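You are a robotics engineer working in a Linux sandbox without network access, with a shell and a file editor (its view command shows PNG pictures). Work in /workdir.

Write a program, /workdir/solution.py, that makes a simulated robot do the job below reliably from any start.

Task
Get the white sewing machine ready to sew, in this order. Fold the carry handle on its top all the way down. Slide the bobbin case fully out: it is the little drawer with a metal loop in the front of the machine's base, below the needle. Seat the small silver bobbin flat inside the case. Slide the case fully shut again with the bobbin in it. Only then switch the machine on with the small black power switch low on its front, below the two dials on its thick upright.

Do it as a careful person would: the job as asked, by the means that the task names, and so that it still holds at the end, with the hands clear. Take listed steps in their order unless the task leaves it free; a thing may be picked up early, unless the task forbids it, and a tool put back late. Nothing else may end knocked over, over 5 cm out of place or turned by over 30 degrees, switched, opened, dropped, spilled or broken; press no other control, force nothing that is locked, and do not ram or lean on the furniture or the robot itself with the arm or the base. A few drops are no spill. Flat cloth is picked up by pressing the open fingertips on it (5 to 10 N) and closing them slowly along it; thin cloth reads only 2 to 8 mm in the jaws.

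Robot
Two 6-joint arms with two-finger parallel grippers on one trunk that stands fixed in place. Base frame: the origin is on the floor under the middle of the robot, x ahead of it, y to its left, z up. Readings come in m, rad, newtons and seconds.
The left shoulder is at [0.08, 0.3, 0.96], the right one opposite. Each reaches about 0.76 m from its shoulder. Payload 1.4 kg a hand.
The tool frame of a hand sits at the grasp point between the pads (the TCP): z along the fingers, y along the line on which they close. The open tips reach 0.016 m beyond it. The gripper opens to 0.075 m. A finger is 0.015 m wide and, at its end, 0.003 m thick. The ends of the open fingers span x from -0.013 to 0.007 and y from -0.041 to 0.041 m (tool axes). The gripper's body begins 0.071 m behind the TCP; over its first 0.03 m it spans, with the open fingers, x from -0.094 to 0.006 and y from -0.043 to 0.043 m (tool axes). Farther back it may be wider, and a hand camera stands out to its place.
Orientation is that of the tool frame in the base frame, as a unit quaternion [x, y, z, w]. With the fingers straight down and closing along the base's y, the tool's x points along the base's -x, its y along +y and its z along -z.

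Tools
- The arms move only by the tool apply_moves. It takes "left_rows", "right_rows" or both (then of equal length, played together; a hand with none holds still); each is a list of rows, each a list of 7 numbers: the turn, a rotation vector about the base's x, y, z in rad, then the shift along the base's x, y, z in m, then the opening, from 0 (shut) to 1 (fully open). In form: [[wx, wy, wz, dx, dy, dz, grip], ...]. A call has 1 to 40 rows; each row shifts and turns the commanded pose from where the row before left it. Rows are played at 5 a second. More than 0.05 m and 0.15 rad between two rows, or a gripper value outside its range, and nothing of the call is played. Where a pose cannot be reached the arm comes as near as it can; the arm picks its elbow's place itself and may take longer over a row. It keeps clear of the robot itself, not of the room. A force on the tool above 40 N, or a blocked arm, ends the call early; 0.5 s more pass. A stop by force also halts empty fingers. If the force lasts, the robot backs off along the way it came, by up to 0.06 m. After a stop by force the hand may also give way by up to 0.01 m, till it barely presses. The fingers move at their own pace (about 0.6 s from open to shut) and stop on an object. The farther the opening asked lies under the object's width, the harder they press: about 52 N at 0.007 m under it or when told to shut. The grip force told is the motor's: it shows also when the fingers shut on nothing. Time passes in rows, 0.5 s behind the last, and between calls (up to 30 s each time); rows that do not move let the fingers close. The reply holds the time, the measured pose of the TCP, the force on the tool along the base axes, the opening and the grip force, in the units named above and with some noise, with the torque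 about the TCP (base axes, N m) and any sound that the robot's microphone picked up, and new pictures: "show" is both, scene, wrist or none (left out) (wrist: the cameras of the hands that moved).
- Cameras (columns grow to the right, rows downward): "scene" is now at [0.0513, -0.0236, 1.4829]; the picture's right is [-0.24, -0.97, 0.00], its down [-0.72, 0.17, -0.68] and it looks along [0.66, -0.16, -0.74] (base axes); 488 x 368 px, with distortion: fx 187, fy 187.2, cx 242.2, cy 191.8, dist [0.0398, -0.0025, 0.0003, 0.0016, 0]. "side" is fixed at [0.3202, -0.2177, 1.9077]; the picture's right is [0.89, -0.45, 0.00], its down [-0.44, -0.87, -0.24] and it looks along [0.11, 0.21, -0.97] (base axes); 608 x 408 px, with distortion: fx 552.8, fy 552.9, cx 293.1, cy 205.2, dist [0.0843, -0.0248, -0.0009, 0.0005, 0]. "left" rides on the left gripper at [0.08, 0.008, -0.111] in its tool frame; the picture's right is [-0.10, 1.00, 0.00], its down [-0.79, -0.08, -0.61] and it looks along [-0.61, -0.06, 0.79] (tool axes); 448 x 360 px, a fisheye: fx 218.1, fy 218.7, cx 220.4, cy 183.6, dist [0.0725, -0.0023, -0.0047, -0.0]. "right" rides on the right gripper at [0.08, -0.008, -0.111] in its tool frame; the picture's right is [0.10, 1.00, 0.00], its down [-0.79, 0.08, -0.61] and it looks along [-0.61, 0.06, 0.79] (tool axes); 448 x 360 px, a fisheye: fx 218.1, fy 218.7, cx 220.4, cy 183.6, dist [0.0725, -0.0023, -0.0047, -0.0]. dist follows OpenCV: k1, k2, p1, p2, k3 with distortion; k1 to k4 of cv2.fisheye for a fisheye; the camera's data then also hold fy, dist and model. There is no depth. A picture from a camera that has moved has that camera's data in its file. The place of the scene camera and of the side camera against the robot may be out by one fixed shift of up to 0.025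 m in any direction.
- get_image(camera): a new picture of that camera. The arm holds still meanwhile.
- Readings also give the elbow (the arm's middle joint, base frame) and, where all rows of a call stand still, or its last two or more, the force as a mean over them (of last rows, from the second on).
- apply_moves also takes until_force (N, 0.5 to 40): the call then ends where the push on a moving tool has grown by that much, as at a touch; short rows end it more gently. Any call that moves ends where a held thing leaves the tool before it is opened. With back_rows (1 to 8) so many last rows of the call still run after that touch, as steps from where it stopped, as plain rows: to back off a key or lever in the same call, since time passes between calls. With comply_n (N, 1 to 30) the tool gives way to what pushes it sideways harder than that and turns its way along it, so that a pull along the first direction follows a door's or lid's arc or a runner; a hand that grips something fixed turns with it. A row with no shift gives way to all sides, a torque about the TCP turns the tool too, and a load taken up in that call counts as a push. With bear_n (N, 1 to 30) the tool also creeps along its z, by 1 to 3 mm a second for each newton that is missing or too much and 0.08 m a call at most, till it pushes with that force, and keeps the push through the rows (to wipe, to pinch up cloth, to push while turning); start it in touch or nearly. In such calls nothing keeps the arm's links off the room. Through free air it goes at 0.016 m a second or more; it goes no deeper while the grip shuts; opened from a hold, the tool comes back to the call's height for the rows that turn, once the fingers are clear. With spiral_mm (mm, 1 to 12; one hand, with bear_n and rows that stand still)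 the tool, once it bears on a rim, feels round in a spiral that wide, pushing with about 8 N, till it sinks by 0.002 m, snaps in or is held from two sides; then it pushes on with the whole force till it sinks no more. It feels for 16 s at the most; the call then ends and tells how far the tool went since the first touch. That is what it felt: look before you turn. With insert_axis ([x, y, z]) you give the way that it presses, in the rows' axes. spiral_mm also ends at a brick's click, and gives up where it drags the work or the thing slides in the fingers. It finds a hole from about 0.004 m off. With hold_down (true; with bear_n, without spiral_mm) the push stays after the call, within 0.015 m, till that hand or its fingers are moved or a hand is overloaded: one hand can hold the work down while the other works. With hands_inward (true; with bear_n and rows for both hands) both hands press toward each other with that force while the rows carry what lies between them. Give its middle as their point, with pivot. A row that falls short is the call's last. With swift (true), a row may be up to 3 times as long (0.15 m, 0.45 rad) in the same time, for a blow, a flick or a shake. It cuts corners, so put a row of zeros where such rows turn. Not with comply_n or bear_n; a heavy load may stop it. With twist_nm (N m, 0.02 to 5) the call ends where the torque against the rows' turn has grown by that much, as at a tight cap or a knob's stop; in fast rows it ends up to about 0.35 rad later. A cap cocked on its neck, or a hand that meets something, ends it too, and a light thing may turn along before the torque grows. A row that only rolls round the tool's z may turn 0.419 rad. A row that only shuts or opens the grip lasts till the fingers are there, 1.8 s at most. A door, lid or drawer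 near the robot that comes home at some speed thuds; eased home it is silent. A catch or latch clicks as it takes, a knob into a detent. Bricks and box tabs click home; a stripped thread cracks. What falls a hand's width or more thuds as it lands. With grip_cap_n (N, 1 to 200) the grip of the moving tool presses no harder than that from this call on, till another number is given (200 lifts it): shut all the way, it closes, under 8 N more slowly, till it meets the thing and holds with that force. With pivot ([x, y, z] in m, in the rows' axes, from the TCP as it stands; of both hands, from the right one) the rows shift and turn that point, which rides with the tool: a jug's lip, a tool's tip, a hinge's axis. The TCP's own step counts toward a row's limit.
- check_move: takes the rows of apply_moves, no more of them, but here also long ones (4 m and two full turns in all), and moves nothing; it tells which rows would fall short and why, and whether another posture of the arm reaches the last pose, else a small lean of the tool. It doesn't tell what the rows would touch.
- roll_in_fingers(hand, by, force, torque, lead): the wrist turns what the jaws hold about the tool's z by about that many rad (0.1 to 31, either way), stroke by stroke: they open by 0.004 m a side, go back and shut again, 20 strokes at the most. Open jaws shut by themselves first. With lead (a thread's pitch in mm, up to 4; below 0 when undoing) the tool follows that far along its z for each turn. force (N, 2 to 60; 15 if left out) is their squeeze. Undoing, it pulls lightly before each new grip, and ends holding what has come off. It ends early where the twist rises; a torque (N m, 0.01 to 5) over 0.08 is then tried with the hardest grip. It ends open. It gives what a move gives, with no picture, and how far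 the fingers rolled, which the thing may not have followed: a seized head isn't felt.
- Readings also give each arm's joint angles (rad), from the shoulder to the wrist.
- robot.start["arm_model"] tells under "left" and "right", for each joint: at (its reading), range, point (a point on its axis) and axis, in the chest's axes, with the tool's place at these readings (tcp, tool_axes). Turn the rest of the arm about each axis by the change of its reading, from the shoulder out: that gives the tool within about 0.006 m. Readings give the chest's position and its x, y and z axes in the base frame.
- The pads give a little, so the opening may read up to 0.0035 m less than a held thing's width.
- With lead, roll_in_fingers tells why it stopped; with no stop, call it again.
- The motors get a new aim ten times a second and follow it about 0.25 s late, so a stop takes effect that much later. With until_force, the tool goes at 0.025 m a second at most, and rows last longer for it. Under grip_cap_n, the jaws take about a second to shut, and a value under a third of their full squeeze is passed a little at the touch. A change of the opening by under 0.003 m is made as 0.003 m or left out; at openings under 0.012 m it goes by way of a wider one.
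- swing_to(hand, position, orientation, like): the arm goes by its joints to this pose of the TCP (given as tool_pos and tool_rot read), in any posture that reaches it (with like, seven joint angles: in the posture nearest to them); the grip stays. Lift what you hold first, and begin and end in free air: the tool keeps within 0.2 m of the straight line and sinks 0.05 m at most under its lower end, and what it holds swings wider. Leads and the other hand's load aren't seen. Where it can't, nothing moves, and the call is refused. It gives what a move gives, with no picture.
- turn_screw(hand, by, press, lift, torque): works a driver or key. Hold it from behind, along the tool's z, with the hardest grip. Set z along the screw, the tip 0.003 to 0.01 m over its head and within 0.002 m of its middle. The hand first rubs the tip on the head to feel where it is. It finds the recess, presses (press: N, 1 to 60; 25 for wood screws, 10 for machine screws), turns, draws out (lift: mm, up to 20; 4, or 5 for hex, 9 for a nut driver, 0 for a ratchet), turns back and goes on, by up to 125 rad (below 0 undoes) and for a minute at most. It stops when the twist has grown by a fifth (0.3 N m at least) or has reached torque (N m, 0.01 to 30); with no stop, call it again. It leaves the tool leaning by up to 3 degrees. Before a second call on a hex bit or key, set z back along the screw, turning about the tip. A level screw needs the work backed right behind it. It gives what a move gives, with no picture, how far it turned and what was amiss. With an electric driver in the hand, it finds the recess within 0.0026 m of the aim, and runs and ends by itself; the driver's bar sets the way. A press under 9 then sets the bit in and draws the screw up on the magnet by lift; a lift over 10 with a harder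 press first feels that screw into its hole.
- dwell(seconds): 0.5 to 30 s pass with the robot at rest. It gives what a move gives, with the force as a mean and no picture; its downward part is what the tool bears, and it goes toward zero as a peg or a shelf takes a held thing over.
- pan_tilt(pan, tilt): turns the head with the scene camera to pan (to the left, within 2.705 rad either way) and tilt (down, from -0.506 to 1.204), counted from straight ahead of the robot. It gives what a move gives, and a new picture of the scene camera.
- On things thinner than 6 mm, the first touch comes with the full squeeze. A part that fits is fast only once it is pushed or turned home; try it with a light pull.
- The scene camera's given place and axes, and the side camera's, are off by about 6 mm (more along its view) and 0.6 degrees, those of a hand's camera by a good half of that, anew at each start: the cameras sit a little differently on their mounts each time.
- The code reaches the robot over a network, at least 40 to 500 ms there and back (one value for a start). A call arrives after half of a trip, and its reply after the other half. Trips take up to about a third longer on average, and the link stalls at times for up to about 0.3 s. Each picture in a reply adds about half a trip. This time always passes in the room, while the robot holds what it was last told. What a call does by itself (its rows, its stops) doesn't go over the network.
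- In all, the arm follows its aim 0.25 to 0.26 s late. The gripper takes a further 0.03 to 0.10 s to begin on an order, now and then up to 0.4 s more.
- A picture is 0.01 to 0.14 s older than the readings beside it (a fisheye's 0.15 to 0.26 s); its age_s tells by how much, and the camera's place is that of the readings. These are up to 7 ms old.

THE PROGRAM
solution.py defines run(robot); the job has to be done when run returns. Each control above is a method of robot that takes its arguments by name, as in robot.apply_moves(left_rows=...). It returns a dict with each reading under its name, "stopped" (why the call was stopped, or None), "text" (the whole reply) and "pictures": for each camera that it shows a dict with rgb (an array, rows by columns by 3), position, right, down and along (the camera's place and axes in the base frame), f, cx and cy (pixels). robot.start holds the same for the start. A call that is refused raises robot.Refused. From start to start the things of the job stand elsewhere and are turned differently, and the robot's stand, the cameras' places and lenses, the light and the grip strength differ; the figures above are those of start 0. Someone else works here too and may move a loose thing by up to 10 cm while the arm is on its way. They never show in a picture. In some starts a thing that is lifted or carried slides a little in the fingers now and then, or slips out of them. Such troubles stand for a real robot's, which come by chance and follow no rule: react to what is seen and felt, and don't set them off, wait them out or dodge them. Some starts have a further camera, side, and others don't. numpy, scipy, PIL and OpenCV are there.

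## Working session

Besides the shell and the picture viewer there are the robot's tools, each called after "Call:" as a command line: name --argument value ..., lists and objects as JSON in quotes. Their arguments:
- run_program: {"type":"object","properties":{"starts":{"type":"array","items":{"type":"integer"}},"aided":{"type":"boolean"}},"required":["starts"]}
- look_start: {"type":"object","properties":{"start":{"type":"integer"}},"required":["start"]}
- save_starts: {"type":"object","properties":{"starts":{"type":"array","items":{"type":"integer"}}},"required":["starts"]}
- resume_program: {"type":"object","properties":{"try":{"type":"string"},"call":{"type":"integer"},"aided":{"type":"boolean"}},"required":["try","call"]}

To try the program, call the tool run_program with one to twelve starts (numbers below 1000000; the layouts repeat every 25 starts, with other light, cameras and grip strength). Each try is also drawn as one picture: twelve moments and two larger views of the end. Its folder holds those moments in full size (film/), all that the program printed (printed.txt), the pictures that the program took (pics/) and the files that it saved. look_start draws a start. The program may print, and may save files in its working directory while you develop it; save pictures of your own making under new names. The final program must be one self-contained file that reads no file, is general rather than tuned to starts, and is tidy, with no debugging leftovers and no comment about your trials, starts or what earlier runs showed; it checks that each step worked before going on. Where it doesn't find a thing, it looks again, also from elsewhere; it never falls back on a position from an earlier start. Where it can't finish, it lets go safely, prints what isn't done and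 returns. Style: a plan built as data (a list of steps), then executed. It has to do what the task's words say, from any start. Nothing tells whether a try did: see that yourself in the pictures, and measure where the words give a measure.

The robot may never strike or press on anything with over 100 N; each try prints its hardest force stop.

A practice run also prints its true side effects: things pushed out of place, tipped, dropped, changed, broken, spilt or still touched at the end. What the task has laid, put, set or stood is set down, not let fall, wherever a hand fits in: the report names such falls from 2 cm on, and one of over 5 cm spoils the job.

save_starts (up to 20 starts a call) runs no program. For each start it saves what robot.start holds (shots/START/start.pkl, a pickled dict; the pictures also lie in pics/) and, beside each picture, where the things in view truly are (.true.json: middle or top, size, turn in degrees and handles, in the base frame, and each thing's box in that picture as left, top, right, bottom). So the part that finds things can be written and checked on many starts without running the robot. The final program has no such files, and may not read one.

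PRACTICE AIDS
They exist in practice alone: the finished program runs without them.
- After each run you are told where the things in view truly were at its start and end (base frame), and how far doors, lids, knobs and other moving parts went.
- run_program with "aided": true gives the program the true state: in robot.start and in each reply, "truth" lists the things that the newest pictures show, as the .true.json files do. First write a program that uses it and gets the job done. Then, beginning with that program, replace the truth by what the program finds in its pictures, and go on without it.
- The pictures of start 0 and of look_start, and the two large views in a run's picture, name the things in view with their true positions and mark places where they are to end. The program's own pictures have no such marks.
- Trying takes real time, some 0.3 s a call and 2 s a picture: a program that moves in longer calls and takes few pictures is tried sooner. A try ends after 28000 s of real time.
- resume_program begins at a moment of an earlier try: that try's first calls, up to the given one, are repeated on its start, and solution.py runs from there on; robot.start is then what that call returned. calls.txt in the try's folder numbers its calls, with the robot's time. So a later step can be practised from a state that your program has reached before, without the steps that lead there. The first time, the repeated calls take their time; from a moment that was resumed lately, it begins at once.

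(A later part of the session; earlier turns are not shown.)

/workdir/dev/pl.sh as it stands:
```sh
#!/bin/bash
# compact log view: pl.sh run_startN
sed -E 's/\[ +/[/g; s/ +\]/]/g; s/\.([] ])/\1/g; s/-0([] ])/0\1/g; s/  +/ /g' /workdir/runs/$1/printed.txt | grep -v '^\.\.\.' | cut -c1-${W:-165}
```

```bash
cd /workdir && W=170 dev/pl.sh 016_start48 | grep -v ' look ' | sed 's/| H85.0 C0.0//; s/B\[.*\]0//' | head -120
```

```text
8 open r at[36.8 -270.7 130.4] F[0 0 0] w0.0239  P0.0  M[0.651, -0.099]-45.0
10 travel r at[124.9 -138.9 131.6] miss[-0.1 -3.9 1.6][-0.6 0.4 -0.4] F[2.9 3.5 -2.3] w0.0239  P0.0  M[0.651, -0.099]-45.0
 read knob_edges 0.0
13 travel r at[152.9 -127.4 96.9] miss[-2.9 -1.4 0.7][-0.6 0.4 -0.4] F[1.5 1.8 0] w0.0239  P0.0  M[0.651, -0.099]-45.0
18 guide r at[156 -105.5 96.3] miss[0.3 0.5 0.1][-0.1 -0.2 -0.3] F[2.2 2.8 -1.1] w0.0239  P0.0  M[0.651, -0.099]-45.0
22 guide r at[155.9 -86.4 96.4] miss[0.2 -0.4 0.2][-0.2 0 0.1] F[3.7 4.6 -1.6] w0.0239  P0.0  M[0.651, -0.099]-45.0
23 open r at[155.8 -86 96.8] F[3.5 4.4 -1.5] w0.0125  P0.0  M[0.651, -0.099]-45.0
25 press3.7 r at[158.2 -88.5 97.4] miss[2.5 -2.4 0.8][0 -0.2 -0.4] F[4.2 4 -0.6] w0.0125  P0.0  M[0.651, -0.099]-45.0
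 f 3 lead 13.1 [-1.4, 0.6, -2.6]
27 press6.1 r at[156.4 -86.7 96.6] miss[0.7 -0.6 0][0 0 -0.3] F[5 3.5 0] w0.0125  P0.0  M[0.651, -0.099]-45.0
 f 5 lead 24.8 [-5.7, 0.1, -0.2]
29 press8.5 r at[156.1 -86.2 97] miss[0.4 -0.1 0.4][0 -0.2 -0.2] F[7.2 4.9 -0.1] w0.0125  P0.0001  M[0.651, -0.099]-45.0
 f 7 lead 34.8 [-6.3, 0.8, -2.1]
31 press11.0r at[156.6 -86.2 97.1] miss[0.8 -0.1 0.5][0 -0.1 -0.1] F[8.9 5.9 0.1] w0.0125  P0.0001  M[0.651, -0.099]-45.0
 f 9 lead 44.4 [-7.7, 1.7, -2.8]
33 press12.2r at[156 -86.2 96.6] miss[0.1 0 0][0 -0.2 -0.2] F[10.2 6.9 -0.1] w0.0125  P0.0001  M[0.651, -0.099]-45.0
 f 10 lead 50.1 [-10.2, 2.1, -1.5]
35 press13.4r at[156.3 -86.2 96.6] miss[0.4 -0.1 0][-0.1 -0.2 0] F[11.6 8.1 -0.1] w0.0125  P0.0002  M[0.651, -0.099]-45.0
 f 11 lead 55.0 [-11.1, 2.7, -1.4]
37 press14.6r at[156.3 -86.4 97] miss[0.3 -0.3 0.4][0 -0.2 -0.2] F[12.6 8.7 -0.3] w0.0125  P0.0004  M[0.651, -0.099]-45.0
 f 12 lead 59.4 [-10.7, 2.9, -4.0]
39 press15.9r at[156.9 -86.2 96.7] miss[0.6 -0.1 0.1][-0.2 -0.3 -0.2] F[13.3 8.9 0] w0.0125  P0.001  M[0.651, -0.099]-45.0
 f 13 lead 64.7 [-12.1, 3.2, -2.2]
41 press17.1r at[157.7 -86.1 96.6] miss[1 0 0][-0.3 -0.4 -0.3] F[13.3 8.5 0.4] w0.0125  P0.0018  M[0.651, -0.099]-45.0
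 f 14 lead 69.1 [-11.4, 3.5, -1.3]
43 press18.3r at[160.7 -86.1 96.6] miss[3.3 0 0][-0.2 -0.6 -0.6] F[12 6.7 1] w0.0125  P0.0052  M[0.651, -0.099]-45.0
 f 15 lead 73.0 [-11.9, 3.2, -1.7]
45 press19.5r at[163.3 -86.4 97.3] miss[2.8 -0.3 0.7][-0.4 -0.7 -0.4] F[14.5 9 0.6] w0.0122  P0.0077  M[0.651, -0.099]-45.0
 f 16 lead 76.9 [-7.5, 3.6, -2.5]
47 press20.8r at[165.5 -85.7 96.5] miss[2.4 0.4 -0.1][-0.2 -0.9 -0.8] F[13.9 7.8 0.9] w0.0122  P0.01  M[0.651, -0.099]-45.0
 f 17 lead 82.5 [-16.2, 4.6, -2.4]
49 press22.0r at[165.7 -86.2 96.2] miss[0.3 -0.1 -0.4][-0.3 -1 -1] F[18.2 12.2 -0.1] w0.0122  P0.01  M[0.651, -0.099]-45.0
 f 18 lead 89.4 [-20.8, 5.4, -1.4]
51 press23.2r at[165.7 -86.3 96.6] miss[0.4 -0.1 0][-0.1 -0.8 -0.8] F[19.1 12.8 -0.2] w0.0122  P0.01  M[0.651, -0.099]-45.0
 f 19 lead 93.5 [-20.9, 6.1, 0.7]
53 press24.4r at[165.9 -86.1 96.8] miss[0.3 0.1 0.2][-0.1 -0.9 -0.7] F[20.5 13.8 -0.2] w0.0122  P0.01  M[0.651, -0.099]-45.0
 f 20 lead 98.5 [-22.1, 4.1, -0.9]
55 press26.9r at[166 -86.4 96.6] miss[0.4 -0.3 0][0 -0.9 -0.6] F[22.7 15.4 -0.4] w0.0122  P0.01  M[0.651, -0.099]-45.0
 f 22 lead 108.0 [-31.1, 4.8, 1.6]
57 press29.3r at[166.5 -86.5 97.1] miss[0.8 -0.3 0.5][-0.1 -0.9 -0.5] F[25.7 17.8 -0.6] w0.0122  P0.01  M[0.651, -0.099]-45.0
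 f 24 lead 117.3 [-29.2, 6.4, -1.6]
59 press31.7r at[165.9 -86.3 96.9] miss[0.2 -0.2 0.3][0 -0.8 -0.4] F[27.5 18.9 -0.5] w0.0122  P0.01  M[0.651, -0.099]-45.0
 f 26 lead 126.9 [-27.4, 6.6, -2.5]
61 press34.2r at[166.5 -86.4 96.9] miss[0.7 -0.3 0.3][0.1 -1 -0.4] F[29.6 20.3 -0.6] w0.0122  P0.01  M[0.651, -0.099]-45.0
 f 28 lead 136.4 [-29.3, 7.1, -2.0]
63 press36.6r at[166.7 -86.1 96.7] miss[0.9 0.1 0.1][0 -0.9 -0.3] F[31.9 21.8 -0.5] w0.0122  P0.01  M[0.651, -0.099]-45.0
 f 30 lead 146.1 [-30.3, 7.9, -2.0]
66 open r at[160.9 -84.4 93.7] F[2 1.5 -0.3] w0.0243  P0.01  M[0.651, -0.099]-45.0
real 109 sim 212.0  P0.01  M[0.651, -0.099]-45.0
```

```bash
cd /workdir && for r in 48 62 69; do W=130 dev/pl.sh 015_start$r | sed -n '/== slide the bobbin case shut/,/== take the left/p' | grep -v ' look ' | grep -A30 'open l.*w0.00' | sed 's/| H85.0//; s/P0.0 B\[.*//; s/miss\[[^]]*\]\[[^]]*\]//' | paste -sd' ' | sed 's/read case_edges/→/g; s/\([0-9]* press\)/\n\1/g' ; done; for r in 74 52; do echo; grep '^==' runs/015_start$r/printed.txt; done
```

```text
163 open l at[-140 -159 46.1] F[0.7 -0.3 -1.9] w0.0072  C0.0511   → 51.5 
165 press2.0 l at[-140.3 -159 47.8]  F[0.2 1.6 -0.5] w0.0072  C0.0508   → 51.0 
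167 press3.0 l at[-140.1 -159.8 47.1]  F[0.3 2.7 -0.8] w0.0072  C0.0502   → 50.5 
169 press4.0 l at[-140.2 -153.4 47.1]  F[-0.3 2.8 -0.1] w0.0072  C0.0435   → 44.5 
171 press4.0 l at[-140.9 -146.2 46.5]  F[-0.1 2.6 -0.3] w0.0072  C0.035   → 35.0 
173 press3.5 l at[-140 -139.7 46.7]  F[1.1 2.7 -2.3] w0.0072  C0.0303   → 30.0 
175 press3.5 l at[-140 -133 47.2]  F[1 2.4 -2.1] w0.0072  C0.0229   → 23.0 
177 press3.5 l at[-140.3 -124.6 46.3]  F[1.5 2.4 -2.7] w0.0072  C0.0147   → 14.5  HEARD thud 
179 press3.0 l at[-139.7 -109.3 46.2]  F[1.6 3 -3.2] w0.0072  C-0.0   → 0.0 
181 press2.5 l at[-140.2 -110 46.6]  F[0.6 2.3 -1.9] w0.0072  C-0.0   → 0.0 184 open l at[-141.3 -111.7 45.5] F[0.6 0.3 -1.2] w0.0201  C0.0   → 0.0 == take the left hand off the case 164.8
172 open l at[-140.9 -161.7 47.4] F[0.1 -0.4 0] w0.0067  C0.0519   → 52.0 
174 press2.0 l at[-140.7 -160.4 49.5]  F[-0.3 1.6 0.5] w0.0067  C0.0518   → 52.0 
176 press3.0 l at[-140.7 -160.9 49.2]  F[-0.1 2.7 -0.1] w0.0067  C0.0504   → 50.5 
178 press4.0 l at[-140.7 -155.7 49]  F[-0.7 2.9 1.1] w0.0067  C0.0451   → 45.0 
180 press4.0 l at[-140.5 -150.1 48.9]  F[0.1 3 -0.3] w0.0067  C0.0397   → 39.5 
182 press4.0 l at[-140.1 -143.1 48.7]  F[-0.1 2.6 -0.3] w0.0067  C0.0324   → 32.5 
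184 press4.0 l at[-140.6 -135.4 48.7]  F[0.6 2.7 -1.4] w0.0067  C0.0252   → 25.0 
186 press3.5 l at[-140.3 -128.6 48.1]  F[0.6 2.3 -1.5] w0.0067  C0.0181   → 18.0 
188 press3.5 l at[-140.1 -121.7 48.4]  F[0.7 2.4 -1.5] w0.0067  C0.0113   → 11.0  HEARD thud 
190 press3.0 l at[-140.7 -109.6 48.2]  F[1.1 3.1 -2.5] w0.0067  C-0.0   → 0.0 
192 press2.5 l at[-140.2 -110.5 48.3]  F[0.6 2.6 -1.6] w0.0064  C-0.0   → 0.0 195 open l at[-139.7 -112.4 48.2] F[0.8 0.4 -2.1] w0.0195  C0.0   → 0.5 == take the left hand off the case 166.6
142 open l at[-141.8 -160.6 47.4] F[1.6 0 -3.2] w0.0075  C0.0516   → 52.0 
144 press2.0 l at[-142.1 -160.6 49.4]  F[-0.1 1.6 0] w0.0075  C0.0516   → 52.0 
146 press3.0 l at[-142 -161.5 49.2]  F[0 2.7 -0.4] w0.0073  C0.0515   → 51.5 
148 press4.0 l at[-142.5 -161.3 49]  F[0.1 3.7 -0.5] w0.0073  C0.0512   → 51.5 
150 press5.0 l at[-142.2 -158.7 48.8]  F[-0.4 4.2 0.2] w0.0073  C0.0482   → 48.5 
152 press6.0 l at[-141.5 -150.7 49.3]  F[-0.2 4.5 -0.2] w0.0073  C0.0403   → 40.5 
154 press5.5 l at[-141.7 -143.7 48.9]  F[0.6 4.4 -1.4] w0.0073  C0.0331   → 33.0 
156 press5.0 l at[-142.1 -136.6 48.1]  F[0.7 3.9 -1.8] w0.0073  C0.0261   → 26.0 
158 press5.0 l at[-141.5 -129.7 48.9]  F[1.4 4.1 -3.1] w0.0073  C0.0195   → 19.0 
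160 press4.5 l at[-141.6 -122.7 47.6]  F[1.1 3.5 -2.6] w0.0073  C0.0129   → 12.5  HEARD thud 
162 press4.5 l at[-141.5 -109.8 47.7]  F[2.8 5 -5.1] w0.0073  C-0.0   → 0.0 
164 press4.0 l at[-141.6 -110.4 47.9]  F[1.2 4.1 -2.9] w0.007  C-0.0   → 0.0 167 open l at[-141 -113.3 48] F[1.7 0.4 -3.9] w0.02  C0.0   → 0.5 == take the left hand off the case 214.7

== find the sewing machine 0.0
== fold the carry handle down 7.2
== take the right hand off the handle 34.7
== slide the bobbin case out 37.9
== seat the bobbin in the case 88.7
== slide the bobbin case shut 181.7
== take the left hand off the case 226.9
== switch the machine on 229.9
== take the right hand off the switch 282.2

== find the sewing machine 0.0
== fold the carry handle down 6.7
== take the right hand off the handle 32.5
== slide the bobbin case out 35.4
== seat the bobbin in the case 77.8
== slide the bobbin case shut 144.8
== take the left hand off the case 185.2
== switch the machine on 188.0
== take the right hand off the switch 226.7
```

```bash
cd /workdir && for r in 74 52; do python3 - <<EOF
import re,collections
L=[l.split() for l in open('runs/015_start$r/calls.txt') if l[0].isdigit()]
print(len(L),collections.Counter(l[3] for l in L))
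run=0;prev=None
for l in L:
    if l[3]=='check_move': run+=1
    else:
        if run>4: print('  ',l[0],l[1],'after',run,'check_moves')
        run=0
EOF
done
```

```text
404 Counter({'check_move': 190, 'apply_moves': 142, 'get_image': 69, 'swing_to': 2, 'pan_tilt': 1})
   254 138.1 after 171 check_moves
292 Counter({'apply_moves': 141, 'check_move': 74, 'get_image': 72, 'swing_to': 4, 'pan_tilt': 1})
   100 87.0 after 18 check_moves
   121 92.6 after 18 check_moves
   147 101.6 after 18 check_moves
```

```bash
cd /workdir && W=150 dev/pl.sh 015_start74 | sed -n '/== seat/,/== slide the bobbin case shut/p' | sed 's/| H85.0//' | uniq -c | cut -c5- | head -70;  W=150 dev/pl.sh 015_start52 | sed -n '/== seat/,/== slide the bobbin case shut/p' | sed 's/| H85.0//' | uniq -c | cut -c5- | head -50
```

```text
  1 == seat the bobbin in the case 88.7
  1 83 look 0.73 243 d[0 0 0][0 0 0] now[-148.5 -161.2 76]
  1  spot None  C0.052 P0.0 B[-335 -74 6]0 M[0.651, -0.099]-45.0
 49  short the arm would meet the robot's body; sh
  1  short joint 4 at its end (1 is at the shoulde
 46  short the arm would meet the robot's body; sh
  1  short joint 4 at its end (1 is at the shoulde
  2  short joint 6 at its end (1 is at the shoulde
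  1  short the arm would meet the robot's body; sh
  1  short joint 4 at its end (1 is at the shoulde
 16  short the arm would meet the robot's body; sh
  1  short joint 4 at its end (1 is at the shoulde
  6  short the arm would meet the robot's body; sh
  1  short joint 6 at its end (1 is at the shoulde
  1  short the arm would meet the robot's body; sh
  1  short joint 4 at its end (1 is at the shoulde
  2  short joint 6 at its end (1 is at the shoulde
  1  short the arm would meet the robot's body; sh
  1  short joint 4 at its end (1 is at the shoulde
  2  short joint 6 at its end (1 is at the shoulde
  1  short the arm would meet the robot's body; sh
  1  short joint 4 at its end (1 is at the shoulde
 33  short the arm would meet the robot's body; sh
  1  short joint 4 at its end (1 is at the shoulde
  1  short the arm would meet the robot's body; sh
  2 253 travel l at[-148.5 -161.2 76] F[-1.1 -0.4 1.4] w0.0194  C0.052 P0.0 B[-335 -74 6]0 M[0.651, -0.099]-45.0
  1 255 travel l at[-418.7 -29.5 109.1] miss[1.3 0.5 -0.9][0.6 -0.1 -0.2] F[-0.6 -0.3 1.5] w0.0194  C0.052 P0.0 B[-335 -74 6]0 M[0.651, -0.099]-45.
  1 256 look 0.90 37 d[-2.6 -2.8 4.1][-0.5 -0.9 -0.6] now[-421.3 -32.3 113.1]
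  1  spot [-336.2 -71.8 5] tilt 1 like 0.97  C0.052 P0.0 B[-335 -74 6]0 M[0.651, -0.099]-45.0
  1 257 open l at[-421.4 -32.3 112.9] F[-0.6 -0.3 1.4] w0.0353  C0.052 P0.0 B[-335 -74 6]0 M[0.651, -0.099]-45.0
  1 260 travel l at[-345 -73 105.7] miss[-3.4 -0.3 1.1][-0.2 0.2 0.1] F[0.4 0.1 -0.2] w0.0353  C0.052 P0.0 B[-335 -74 6]0 M[0.651, -0.099]-45.0
  1 261 look 0.89 67 d[-0.8 -0.6 2.3][0 0.3 0.6] now[-345.8 -73.5 108]
  1  fit [-337.2 -74.2 6.8] tilt 1 like 0.96 from [-336.2 -71.8 5]  C0.052 P0.0 B[-335 -74 6]0 M[0.651, -0.099]-45.0
  1 263 guide l at[-341.2 -74.7 67.4] miss[1.5 0.4 1][-0.1 -0.4 -0.1] F[1.1 0 -3.7] w0.0353  C0.052 P0.0 B[-335 -74 6]0 M[0.651, -0.099]-45.0
  1 264 look 0.82 54 d[-0.9 0.4 0.3][0.3 0.2 0.2] now[-342.1 -74.3 67.7]
  1  fit [-337.8 -74.5 6.9] tilt 2 like 0.96 from [-337.2 -74.2 6.8]  C0.052 P0.0 B[-335 -74 6]0 M[0.651, -0.099]-45.0
  1 266 guide l at[-343.2 -74.9 40.3] miss[0.1 0.6 -0.2][0.2 0.1 0] F[1.3 -0.1 -4] w0.0353  C0.052 P0.0 B[-335 -74 6]0 M[0.651, -0.099]-45.0
  1 267 look 0.79 36 d[-0.6 0.1 0.4][-0.2 0.1 0] now[-343.9 -74.7 40.7]
  1  fit [-336.9 -74.5 6.3] tilt 3 like 0.97 from [-337.8 -74.5 6.9]  C0.052 P0.0 B[-335 -74 6]0 M[0.651, -0.099]-45.0
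  1 272 touch l at[-343.6 -75.6 19.6] miss[-1.2 -0.2 2.7][0 -0.1 0] F[3.7 0.2 -8.6] w0.0353  C0.052 P0.0 B[-335 -74 6]0 M[0.651, -0.099]-45.0
  1 273 open l at[-341.7 -74.3 19.6] F[3.4 0 -8.3] w0.0198  C0.052 P0.0 B[-334 -73 6]0 M[0.651, -0.099]-45.0
  1 275 look 0.87 31 d[-0.8 -1.3 -0.1][-0.1 0.3 -0.2] now[-346.5 -75.4 33.7]
  1  fit [-336.7 -74.1 17.5] tilt 3 like 0.96 from [-341.2 -74.5 24.1]  C0.052 P0.0 B[-339 -74 19]1 M[0.651, -0.099]-45.0
  1 278 travel l at[-203 -133.5 41.1] miss[0.9 -0.3 0.4][-0.5 -0.6 0] F[-1 0 1.7] w0.0194  C0.052 P0.0 B[-195 -127 26]9 M[0.651, -0.099]-45.0
  1 280 travel l at[-188.1 -123.4 77.6] miss[0.8 -2.2 2.9][0 -0.9 0.1] F[-0.8 0.2 0.9] w0.0194  C0.052 P0.0 B[-180 -120 62]10 M[0.651, -0.099]-45.0
  1 281 look 0.74 204 d[5.9 0.7 -4.7][0.3 -0.1 0] now[-182.2 -122.7 72.9]
  1 282 guide l at[-178.2 -114 74.6] miss[0.7 1.2 -0.2][0.1 0.4 -0.1] F[0.1 0.2 -0.7] w0.0194  C0.052 P0.0 B[-176 -111 64]10 M[0.651, -0.099]-45.0
  1 283 look 0.75 200 d[-0.3 0.6 0.6][0.1 -0.2 0] now[-178.5 -113.4 75.3]
  1 287 guide l at[-138.1 -113.7 72.6] miss[0.9 0.5 -0.2][-0.3 -0.1 -0.2] F[-0.8 -0.3 1.5] w0.0194  C0.052 P0.0 B[-135 -111 61]9 M[0.651, -0.099]-4
  1 288 look 0.70 238 d[0.3 0.5 -0.8][-0.2 -0.1 -0.2] now[-137.8 -113.1 71.8]
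  1  fit [-130.5 -110.7 57.4] tilt 11 like 0.96 from [-133.8 -111.1 59.9]  C0.052 P0.0 B[-135 -111 60]9 M[0.651, -0.099]-45.0
  1 293 touch l at[-137.7 -112.2 52.4] miss[1.1 -0.8 -0.6][-0.1 0 -0.1] F[2.3 0.9 -4.9] w0.0194  C0.052 P0.0 B[-136 -110 41]9 M[0.651, -0.099]-45.0
  1 294 open l at[-137.2 -110.4 53] F[0.3 0.3 -1.6] w0.0274  C0.0519 P0.0 B[-136 -109 39]0 M[0.651, -0.099]-45.0
  1 299 guide l at[-140.4 -116.2 82.5] miss[-1.6 -0.8 -2.5][-0.1 0.1 0] F[-0.6 -0.3 1.6] w0.0274  C0.0519 P0.0 B[-136 -109 39]0 M[0.651, -0.099]-45
  1 301 travel l at[-171.3 -138.8 95.7] miss[-0.2 2 -6.7][-0.1 0.9 -0.3] F[-0.3 -0.4 1.1] w0.0274  C0.0519 P0.0 B[-136 -109 39]0 M[0.651, -0.099]-4
  1 302 look 0.75 239 d[-0.5 1.4 -1][0.1 0.4 0.2] now[-171.8 -137.3 94.7]
  1  spot [-137.3 -109.5 39.4] tilt 5 like 0.95  C0.0519 P0.0 B[-136 -109 39]0 M[0.651, -0.099]-45.0
  1 == slide the bobbin case shut 181.7
  1 == seat the bobbin in the case 77.8
  1 82 look 0.73 242 d[0.1 0 0.2][0 0 0] now[-153.2 -160.6 78.8]
  1  spot None  C0.052 P0.0 B[-441 -71 6]0 M[0.58, -0.028]-45.0
 17  short the arm would meet the robot's body; sh
  1 101 travel l at[-438.3 -70.8 108.1] miss[1.7 1.2 -1.9][0.3 -0.3 0.1] F[-0.3 -0.2 1.8] w0.0198  C0.052 P0.0 B[-441 -71 6]0 M[0.58, -0.028]-45.0
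  1 102 look 0.85 15 d[0 0 0][0 0 0] now[-438.3 -70.8 108.1] UNPLACED
  1  spot [-440.2 -82.2 10.2] tilt 1 like 0.94  C0.052 P0.0 B[-441 -71 6]0 M[0.58, -0.028]-45.0
  1 103 open l at[-438.7 -70.6 108.2] F[-0.2 -0.2 1.9] w0.0357  C0.052 P0.0 B[-441 -71 6]0 M[0.58, -0.028]-45.0
 16  short the arm would meet the robot's body; sh
  1 122 travel l at[-440.2 -80.2 110.5] miss[2 2.2 -0.6][0.1 -0.2 0.4] F[-0.2 -0.4 -0.3] w0.0357  C0.052 P0.0 B[-441 -71 6]0 M[0.58, -0.028]-45.0
  1 123 look 0.97 22 d[0 0 0][0 0 0] now[-440.2 -80.2 110.5] UNPLACED
  1  fit [-442.3 -81.2 11.8] tilt 2 like 0.94 from [-440.2 -82.2 10.2]  C0.052 P0.0 B[-441 -71 6]0 M[0.58, -0.028]-45.0
  1 125 guide l at[-444.4 -81 72.5] miss[-0.1 0.4 -0.1][0.2 0 -0.1] F[-0.1 -0.5 -2.2] w0.0357  C0.052 P0.0 B[-385 -33 6]0 M[0.58, -0.028]-45.0
  1 126 look 0.00 0 d[0 0 0][0 0 0] now[-444.4 -81 72.5] UNPLACED
  1  fit [-447.3 -77.8 11.5] tilt 6 like 0.00 from [-442.3 -81.2 11.8]  C0.052 P0.0 B[-385 -33 6]0 M[0.58, -0.028]-45.0
  1 Trouble with 'seat the bobbin in the case': the bobbin is no longer where it was
  1 129 look 0.00 0 d[0 0 0][0 0 0] now[-444.5 -80.7 72.6] UNPLACED
  1  spot None  C0.052 P0.0 B[-385 -33 6]0 M[0.58, -0.028]-45.0
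 17  short the arm would meet the robot's body; sh
  1 148 travel l at[-441.4 -81.2 107] miss[1 0 -3][-0.1 -0.2 -1] F[-0.1 -0.2 3.5] w0.0357  C0.052 P0.0 B[-385 -33 6]0 M[0.58, -0.028]-45.0
  1 149 look 0.78 22 d[0 0 0][0 0 0] now[-441.4 -81.2 107] UNPLACED
  1  spot [-382.5 -39.5 6] tilt 1 like 0.94  C0.052 P0.0 B[-385 -33 6]0 M[0.58, -0.028]-45.0
  1 150 open l at[-441.1 -81.4 107.2] F[-0.1 -0.2 3.2] w0.0357  C0.052 P0.0 B[-385 -33 6]0 M[0.58, -0.028]-45.0
  1  short the arm would meet the robot's body; sh
  1 154 travel l at[-390.1 -43.4 105.7] miss[-4.1 -2.3 -0.7][-0.4 0.7 -0.4] F[0.5 0.1 0.8] w0.0357  C0.052 P0.0 B[-385 -33 6]0 M[0.58, -0.028]-45.0
  1 155 look 0.89 43 d[-2.8 7.9 -1.6][1.2 0.3 -0.7] now[-392.8 -35.5 104.1]
  1  fit [-387 -33 8.1] tilt 4 like 0.96 from [-382.5 -39.5 6]  C0.052 P0.0 B[-385 -33 6]0 M[0.58, -0.028]-45.0
  1 157 guide l at[-390.3 -34.1 67.4] miss[0.2 0.4 -1.1][0.2 -0.2 0.2] F[0.6 -0.6 -2.2] w0.0357  C0.052 P0.0 B[-385 -33 6]0 M[0.58, -0.028]-45.0
  1 158 look 0.88 39 d[0.7 1 0.4][0.1 0 0.4] now[-389.6 -33.1 67.8]
  1  fit [-386.4 -34 7.5] tilt 1 like 0.97 from [-387 -33 8.1]  C0.052 P0.0 B[-385 -33 6]0 M[0.58, -0.028]-45.0
  1 160 guide l at[-389.3 -35.5 41.1] miss[0.6 0.1 -0.8][0.3 -0.4 -0.2] F[0.6 -0.4 -3.1] w0.0357  C0.052 P0.0 B[-385 -33 6]0 M[0.58, -0.028]-45.0
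  1 161 look 0.84 33 d[-1.1 0.1 0.3][-0.2 0.2 0.3] now[-390.4 -35.4 41.4]
  1  fit [-385.8 -33.3 6.2] tilt 1 like 0.94 from [-386.4 -34 7.5]  C0.052 P0.0 B[-385 -33 6]0 M[0.58, -0.028]-45.0
  1 166 touch l at[-389 -35.1 19.2] miss[0.3 -0.2 1.6][-0.1 0 0] F[1.9 0.9 -13.2] w0.0357  C0.052 P0.0 B[-385 -33 6]0 M[0.58, -0.028]-45.0
  1 167 open l at[-388.9 -33.7 19.1] F[2 0.6 -13.3] w0.0195  C0.052 P0.0 B[-385 -33 6]0 M[0.58, -0.028]-45.0
  1 169 look 0.77 12 d[0 0 0][0 0 0] now[-390.7 -35.1 35.8] UNPLACED
  1  fit [-393.4 -35.8 27.8] tilt 5 like 0.95 from [-387.3 -33.5 25.4]  C0.052 P0.0 B[-387 -33 22]1 M[0.58, -0.028]-45.0
  1 172 travel l at[-207.1 -133.8 41.2] miss[-3 -0.6 0.5][-0.4 0.1 0.4] F[-0.1 0.3 1] w0.0195  C0.052 P0.0 B[-199 -139 32]13 M[0.58, -0.028]-45.0
  1 174 travel l at[-191.7 -120.6 67.6] miss[-2.6 0.6 -7.1][0.1 0.8 0.3] F[-0.9 -0.3 3.1] w0.0195  C0.052 P0.0 B[-184 -127 58]13 M[0.58, -0.028]-45
  1 175 look 0.73 195 d[3.9 -8.8 0.4][-0.6 -0.6 -0.2] now[-187.7 -129.4 68]
  1 180 guide l at[-179.3 -114.5 73.9] miss[-0.2 0.6 -0.8][0.1 0.1 -0.1] F[0.5 0.4 -2.1] w0.0195  C0.052 P0.0 B[-175 -112 64]14 M[0.58, -0.028]-45.
  1 181 look 0.76 196 d[0 0.4 0.4][0 0 0] now[-179.3 -114.1 74.3]
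  1 186 guide l at[-139.6 -114.1 72.5] miss[-0.5 0.1 -0.2][-0.1 0 -0.1] F[-0.7 -0.1 1.5] w0.0195  C0.052 P0.0 B[-135 -112 62]14 M[0.58, -0.028]-45.
  1 187 look 0.68 228 d[0.1 -0.6 0][0 -0.1 -0.1] now[-139.5 -114.6 72.5]
  1  fit [-135.5 -112.5 61.6] tilt 17 like 0.95 from [-135.4 -112.5 60.9]  C0.052 P0.0 B[-135 -112 62]14 M[0.58, -0.028]-45.0
  1 193 touch l at[-139.3 -111.6 51.6] miss[0.1 -0.4 -1.2][0 -0.1 0.2] F[1.7 0.8 -4.8] w0.0195  C0.052 P0.0 B[-135 -108 42]14 M[0.58, -0.028]-45.0
  1 194 open l at[-138.9 -109.7 52.5] F[1.7 0.4 -4.9] w0.0274  C0.052 P0.0 B[-134 -106 39]0 M[0.58, -0.028]-45.0
  1 198 guide l at[-137.5 -116 84.8] miss[2 -0.7 0][-0.1 -0.1 0] F[-0.6 -0.3 2.4] w0.0276  C0.052 P0.0 B[-134 -106 39]0 M[0.58, -0.028]-45.0
  1 200 travel l at[-171.5 -139.8 98.2] miss[-0.4 1 -4.2][0 0.7 -0.2] F[-0.4 -0.4 1.2] w0.0276  C0.052 P0.0 B[-134 -106 39]0 M[0.58, -0.028]-45.0
  1 201 look 0.75 238 d[-0.8 0.4 0.5][-0.2 0.3 0.3] now[-172.3 -139.3 98.7]
```

```bash
cd /workdir && cat src/27_find.py; cat dev/rl.py dev/mdl.py | head -60
```

```text
# ---------------------------------------------------------------- finding things

WORKSPACE = np.array(list(itertools.product((0.35, 0.85), (-0.35, 0.35), (0.8, 1.05))))


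def machine_guesses(view):
    """Rough upright poses at which the machine's outline fits round something white."""
    warm = cv2.GaussianBlur(view.channels[WARM], (0, 0), 2)
    white = cv2.GaussianBlur(view.rgb.min(2) - 0.5 * view.rgb.max(2), (0, 0), 9)
    outline = Model(BODY_EDGES[BODY_EDGES["channel"] == WARM][::4], BODY_SOLIDS)
    shifts = np.stack(np.meshgrid(*[np.arange(-32, 33, 4)] * 2), -1).reshape(-1, 1, 2)
    middle, guesses = vec(0, 0, 0.15), []
    within_reach = np.zeros(white.shape, np.uint8)
    cv2.fillConvexPoly(within_reach, view.hull(view.pose.inverse().apply(WORKSPACE)), 1)

    def standing(pixel, distance, yaw):
        return Pose(turn(yaw * Z), view.pose.apply(distance * view.rays(pixel)[0]) - middle)

    def warmth(pixels):
        col, row = np.moveaxis(np.rint(pixels).astype(int), -1, 0)
        return warm[np.clip(row, 0, warm.shape[0] - 1), np.clip(col, 0, warm.shape[1] - 1)]

    for (_, *seed), distance, yaw in itertools.product(
            peaks(white * within_reach, 7, 35), (0.62, 0.71, 0.81, 0.93), np.radians(np.arange(-180, 1, 15))):
        camera = standing(seed, distance, yaw).inverse() @ view.pose
        edges, _, pixels, normal = visible_edges(view, outline, camera)
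        if len(edges) > 20:
            rise = warmth(pixels + shifts + 3 * normal) - warmth(pixels + shifts - 3 * normal)
            scores = np.clip(rise, -0.2, 0.2) @ edges["weight"] / np.sqrt(edges["weight"].sum())
            guesses.append((scores.max(), standing(seed + shifts[scores.argmax(), 0], distance, yaw)))
    return [pose for _, pose in sorted(guesses, key=lambda guess: -guess[0])[:14]]


def find_machine(view):
    """The machine's pose in the base frame, or None if the picture doesn't show it."""
    leeway = vec(0.01, 0.01, 0.2, 0.04, 0.04, 0.04)
    fits = [fit_camera(view, machine_model(), guess.inverse() @ view.pose, leeway, vec(0, 0, 0.15),
                       reaches=(8, 8, 6, 6, 4, 4, 3, 3, 2.5)) for guess in machine_guesses(view)]
    fit = max(fits, key=lambda fit: fit.support * fit.share, default=None)
    if fit is None or fit.share < 0.45 or fit.support < 20:
        return None
    rot, pos = view.pose @ fit.camera.inverse()
    return Pose(turn(np.arctan2(rot[1, 0], rot[0, 0]) * Z), pos)


def read_part(sight, edges, positions):
    """The position of a moving part that the picture bears out best, or None."""
    support = np.array([agreement(sight.view, Model(edges(position), BODY_SOLIDS), sight.camera)[0]
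                        for position in positions])
    best = support.argmax()
    rival = support[np.abs(np.arange(len(positions)) - best) > 6].max()
    return positions[best] if support[best] > max(4, 1.3 * rival) else None


def grey_specks(view, camera, cell=0.002):
    """Places on the table with a small grey thing on bare wood, the clearest first."""
    low = vec(-0.7, -0.25, BOBBIN_HEIGHT / 2)
    points = low + cell * np.stack(np.meshgrid(np.arange(400), np.arange(280), 0), -1)[:, :, 0]
    local = camera.inverse().apply(points)
    pixels = view.project(local).astype(np.float32)
    steep = camera.pos[2] > 0.3 * np.linalg.norm(local, axis=2)
    seen = view.shows(pixels) & steep & (local[..., 2] > 0.02)
    seen[seen] = np.isinf(box_span(camera.pos, points[seen] - camera.pos, BODY_SOLIDS).min(1))
    rgb = cv2.remap(view.rgb, pixels[..., 0], pixels[..., 1], cv2.INTER_LINEAR) + 6
    yellow = cv2.GaussianBlur(np.log(rgb[..., 1] / rgb[..., 2]), (0, 0), 0.004 / cell)
    around = np.where(seen, yellow, np.inf)
    ring = np.sort([np.roll(around, step, (0, 1))
                    for step in np.rint(spokes(Z, 16)[:, :2] * 0.026 / cell).astype(int)], axis=0)
    score = np.where(seen & np.isfinite(ring[11]), ring[1] - yellow, 0)
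    return [points[row, col] for clear, col, row in peaks(score, 2, round(0.03 / cell)) if clear > 0.02]


class Bobbin(NamedTuple):
    middle: np.ndarray
    axis: np.ndarray
    likeness: float = 0.0

    def carried(self, pose):
        return Bobbin(pose.apply(self.middle), pose.rot @ self.axis, self.likeness)

    def stature(self):
        """The height of its middle over what it rests on."""
        return BOBBIN_HEIGHT / 2 * abs(self.axis[2]) + BOBBIN_RADIUS * norm(self.axis[:2])


def bobbin_layers(origin, rays, bobbin, softness):
    """How far each ray is covered by the near flange, its hole, the thread and the far flange."""
    start = origin - bobbin.middle
    axis = bobbin.axis * np.copysign(1, start @ bobbin.axis)
    height, climb = start @ axis, rays @ axis + 1e-9
    start, rays = start - height * axis, rays - climb[..., None] * axis
    nearest = -(rays @ start) / (dot(rays, rays) + 1e-12)

    def cover(low, high, radius):
        distance = np.clip(nearest, *np.sort([(low - height) / climb, (high - height) / climb], axis=0))
        return np.clip((radius - norm(start + distance[..., None] * rays)) / softness + 0.5, 0, 1)

    top, inner = BOBBIN_HEIGHT / 2, BOBBIN_HEIGHT / 2 - BOBBIN_FLANGE
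    near, hole = cover(inner, top, BOBBIN_RADIUS), cover(top, top, BOBBIN_HOLE)
    thread = cover(-inner, inner, BOBBIN_THREAD) * (1 - near)
    far = cover(-top, -inner, BOBBIN_RADIUS) * (1 - near - thread)
    return np.stack([near - hole, hole, thread, far], -1)


class Patch:
    """The round piece of a picture about a point."""

    def __init__(self, sight, point, radius):
        view, camera = sight.view, sight.camera
        local = camera.inverse().apply(point)
        self.origin, self.pixel_size = camera.pos, norm(local) / view.focal[0]
        reach = int(min(radius / self.pixel_size, 60))
        self.offsets = np.stack(np.meshgrid(*[np.arange(-reach, reach + 1)] * 2), -1)
        pixels = np.rint(view.project(local)).astype(int) + self.offsets
        self.used = view.shows(pixels) & (norm(self.offsets) <= reach)
        self.rays = (view.rays(pixels) @ camera.rot.T).reshape(*self.used.shape, 3)
        self.shades = np.zeros(self.rays.shape)
        self.shades[self.used] = view.shades[tuple(pixels[self.used].T[::-1])]

    def layers(self, bobbin):
        return cv2.GaussianBlur(bobbin_layers(self.origin, self.rays, bobbin, self.pixel_size), (0, 0), 1.1)


def centre_on_red(sight, guess, radius):
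    """The guess, moved across the line of sight onto the reddest thing of its shape nearby."""
    patch = Patch(sight, guess.middle, radius + BOBBIN_RADIUS)
    if not patch.used.any():
        return guess
    red = np.where(patch.used, patch.shades[..., 0] - np.median(patch.shades[patch.used, 0]), 0)
    drawn = patch.layers(guess) @ (0, 1, 1, 0)
    score = cv2.filter2D(red, -1, drawn - cv2.GaussianBlur(drawn, (0, 0), 0.005 / patch.pixel_size),
                         borderType=cv2.BORDER_CONSTANT)
    _, col, row = peaks(score * (norm(patch.offsets) * patch.pixel_size <= radius), 1, 1)[0]
    return guess._replace(middle=patch.origin + norm(guess.middle - patch.origin) * patch.rays[row, col])


def fit_bobbin(sight, guess, shift_leeway, tilt_leeway):
    """The pose near the guess at which a drawn bobbin explains the picture best.

    Its likeness, from 0 to 1, tells how much of the red there it accounts for."""
    start = centre_on_red(sight, guess, 2 * shift_leeway.max())
    patch = Patch(sight, start.middle, 0.018)
    if patch.used.mean() < 0.3:
        return guess._replace(likeness=0.0)
    shades = patch.shades[patch.used]
    backdrop = np.c_[np.ones(len(shades)), patch.offsets[patch.used] / patch.offsets.max()]
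    tilts = spokes(guess.axis, 4)[:2] * tilt_leeway

    def posed(change):
        return Bobbin(start.middle + change[:3] * shift_leeway, unit(guess.axis + change[3:] @ tilts))

    def explain(change):
        basis = np.c_[patch.layers(posed(change))[patch.used], backdrop]
        colours = np.linalg.solve(basis.T @ basis + 1e-3 * np.eye(7), basis.T @ shades)
        return shades - basis @ colours, colours

    def misfit(change, scale):
        return np.r_[(explain(change)[0] / scale).ravel(), (posed(change).middle - guess.middle) / shift_leeway,
                     change[3:]]

    change = np.zeros(5)
    for _ in range(2):
        scale = 5 * (explain(change)[0].std(0) + 0.01)
        change = least_squares(misfit, change, args=(scale,), max_nfev=12).x
    left, colours = explain(change)
    flange, hole, thread, _, ground = colours[:5, 0]
    red_on_grey = max(hole, thread) - max(flange, 0) > 0.3 and ground < 0.2
    return posed(change)._replace(likeness=red_on_grey * (1 - left[:, 0].var() / shades[:, 0].var()))


def in_case(point):
    return bool(np.all(np.abs(point - SEAT) < CASE_INSIDE))


def shows_table(sight, point):
    patch = Patch(sight, point, BOBBIN_RADIUS)
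    return patch.used.any() and np.median(patch.shades[patch.used, 1]) > 0.25


def spot_bobbin(sight):
    """The bobbin wherever the picture shows it, on the table or in the open case; else None."""
    view, camera = sight.view, sight.camera
    red = cv2.GaussianBlur(view.shades[..., 0], (0, 0), 1.5) - cv2.GaussianBlur(view.shades[..., 0], (0, 0), 8)
    rays = (view.rays(np.moveaxis(np.indices(red.shape)[::-1], 0, -1)) @ camera.rot.T).reshape(*red.shape, 3)
    fits = []
    for clear, col, row in peaks(red * view.free * (rays[..., 2] < -0.25), 4, 15):
        ray = rays[row, col]
        cased, loose = (camera.pos + ray * (floor + BOBBIN_HEIGHT / 2 - camera.pos[2]) / ray[2]
                        for floor in (SEAT[2], 0))
        way = (cased if in_case(cased) else loose) - camera.pos
        if clear > 0.1 and norm(way) < 0.4 and box_span(camera.pos, way[None], BODY_SOLIDS).min() > 1:
            for axis in (Z, *spokes(Z, 8)[:4]):
                fits.append(fit_bobbin(sight, Bobbin(camera.pos + way, axis), vec(0.008, 0.008, 0.004), 0.3))
                if fits[-1].likeness > 0.93:
                    return fits[-1]
    return max((fit for fit in fits if fit.likeness > 0.86), key=lambda fit: fit.likeness, default=None)
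from par import *
def runlog(run):
    run=glob.glob(f'/workdir/runs/{run}_*')[0] if len(run)<=4 else run; return pickle.load(open(run+'/log.pkl','rb')),int(run.split('start')[1])
def tr(r,name):
    for t in r.get('truth') or []:
        if t['name']==name: return t
def views(run,cams=('left','right')):
    L,st=runlog(run); M=true_machine(st); out=[]; case=0
    for cam in cams:
        S=[];last=None
        for i,(tag,r) in enumerate(L):
            if 'left_tool_pos' in r: last=r
            if tr(r,'bobbin case'): case=tr(r,'bobbin case')['now']
            if cam in r['pictures']:
                T=Pose(Rotation.from_quat(last[cam+'_tool_rot']).as_matrix(),vec(*last[cam+'_tool_pos']))
                S.append(dict(start=st,cam=cam,pic=r['pictures'][cam],tool=T,w=last[cam+'_width'],k=i+1,case=case,reply=r,q=last[cam+'_joint angles']))
        mount=calib(S[:3]); tw=None
        for s in S:
            v=View(s['pic'])
            for h in hand_hulls(s['w']): v.cover(mount.inverse().apply(h))
            T=M.inverse()@s['tool']; g=T@mount; m=machine_model(s['case'])
            starts=[np.zeros(6)]+[np.r_[k*.05*a,0,0,0] for a in np.eye(3) for k in(-1,1)]+([tw] if tw is not None else [])
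            f=max([fit_camera(v,m,g,[.06]*3+[.006]*3,T.pos,start=w) for w in starts],key=lambda f:f.support)
            s.update(view=v,guess=g,camera=f.camera,about=T.pos,T=T,mount=mount,arg=(s['case'],),share=f.share,support=f.support,fit=f)
            if f.share>0.5 or tw is None: tw=np.r_[turn_between(g.rot,f.camera.rot),(f.camera@mount.inverse()).pos-T.pos]
            out.append(s)
    return out
def draw(I,polys,centre,half=60,size=600,gamma=0.7,label=True):
    v=I['view']; cam=I['camera']; c=v.project(cam.inverse().apply(np.array(centre,float))); x0,y0=np.rint(c-half).astype(int); sc=size/(2*half)
    im=cv2.copyMakeBorder(I['pic']['rgb'][:,:,::-1],400,400,400,400,0)[y0+400:y0+400+2*half,x0+400:x0+400+2*half]
    im=cv2.resize((255*(im/255.)**gamma).astype(np.uint8),(size,size),interpolation=cv2.INTER_CUBIC)
    for P,col in polys:
        px=(v.project(cam.inverse().apply(np.array(P,float)))-(x0,y0)+.5)*sc-.5
        cv2.polylines(im,[np.rint(px*8).astype(np.int32)],False,col,1,cv2.LINE_AA,3)
    if label: cv2.putText(im,f"{I['start']} {I['cam']} {I['k']}",(5,18),0,.55,(0,255,255),1)
    return im
def sights(run):
    run=glob.glob(f'/workdir/runs/{run}*')[0]; L=pickle.load(open(run+'/log.pkl','rb')); S=pickle.load(open(run+'/sights.pkl','rb')); st=int(run.split('start')[1])
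    for s in S:
        r=L[s['k']-1][1]; s['pic']=r['pictures'][s['hand']]; v=View(s['pic']); s['camera']=Pose(*s['camera']); s['tool']=Pose(*s['tool']); s['mount']=Pose(*s['mount'])
        for h in hand_hulls(s['w']): v.cover(s['mount'].inverse().apply(h))
        s.update(view=v,start=st,cam=s['hand'],reply=r)
        T={}
        for _,q in L[:s['k']]: T.update({t['name']:t for t in q.get('truth') or []})
        s['T']=T
        if 'bobbin' in T:
            m=T['sewing machine']; M=Pose(turn(np.radians(m['yaw'])*Z),vec(*m['centre'][:2],0.77)); s['bobbin']=M.inverse().apply(vec(*T['bobbin']['centre'])); s['tilt']=T['bobbin']['tilt']
    return S
import sys,glob,json,pickle
for f in sorted(glob.glob('/workdir/src/[12]*.py')): exec(compile(open(f).read(),f,'exec'))
sys.path.insert(0,'/workdir/dev')
from mos import mosaic
np.set_printoptions(precision=4,suppress=True,linewidth=170)
def load(f):
    p=json.load(open(f.replace('.png','.json'))); p['rgb']=cv2.imread(f)[:,:,::-1].copy(); return p
def true_machine(start):
    s={14:.1,16:-.1,17:.05,19:.05,21:.1,23:.1,24:.1}.get(start%25,0)
    return Pose(turn(-np.pi/4*Z),vec(0.58+s*.70711,-0.028-s*.70711,0.77))
def overlay(view,model,camera,sc=2,crop=None,raw=None):
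    im=(255*(np.clip(view.rgb if raw is None else raw,0,255)[:,:,::-1]/255.)**0.75).astype(np.uint8)
```

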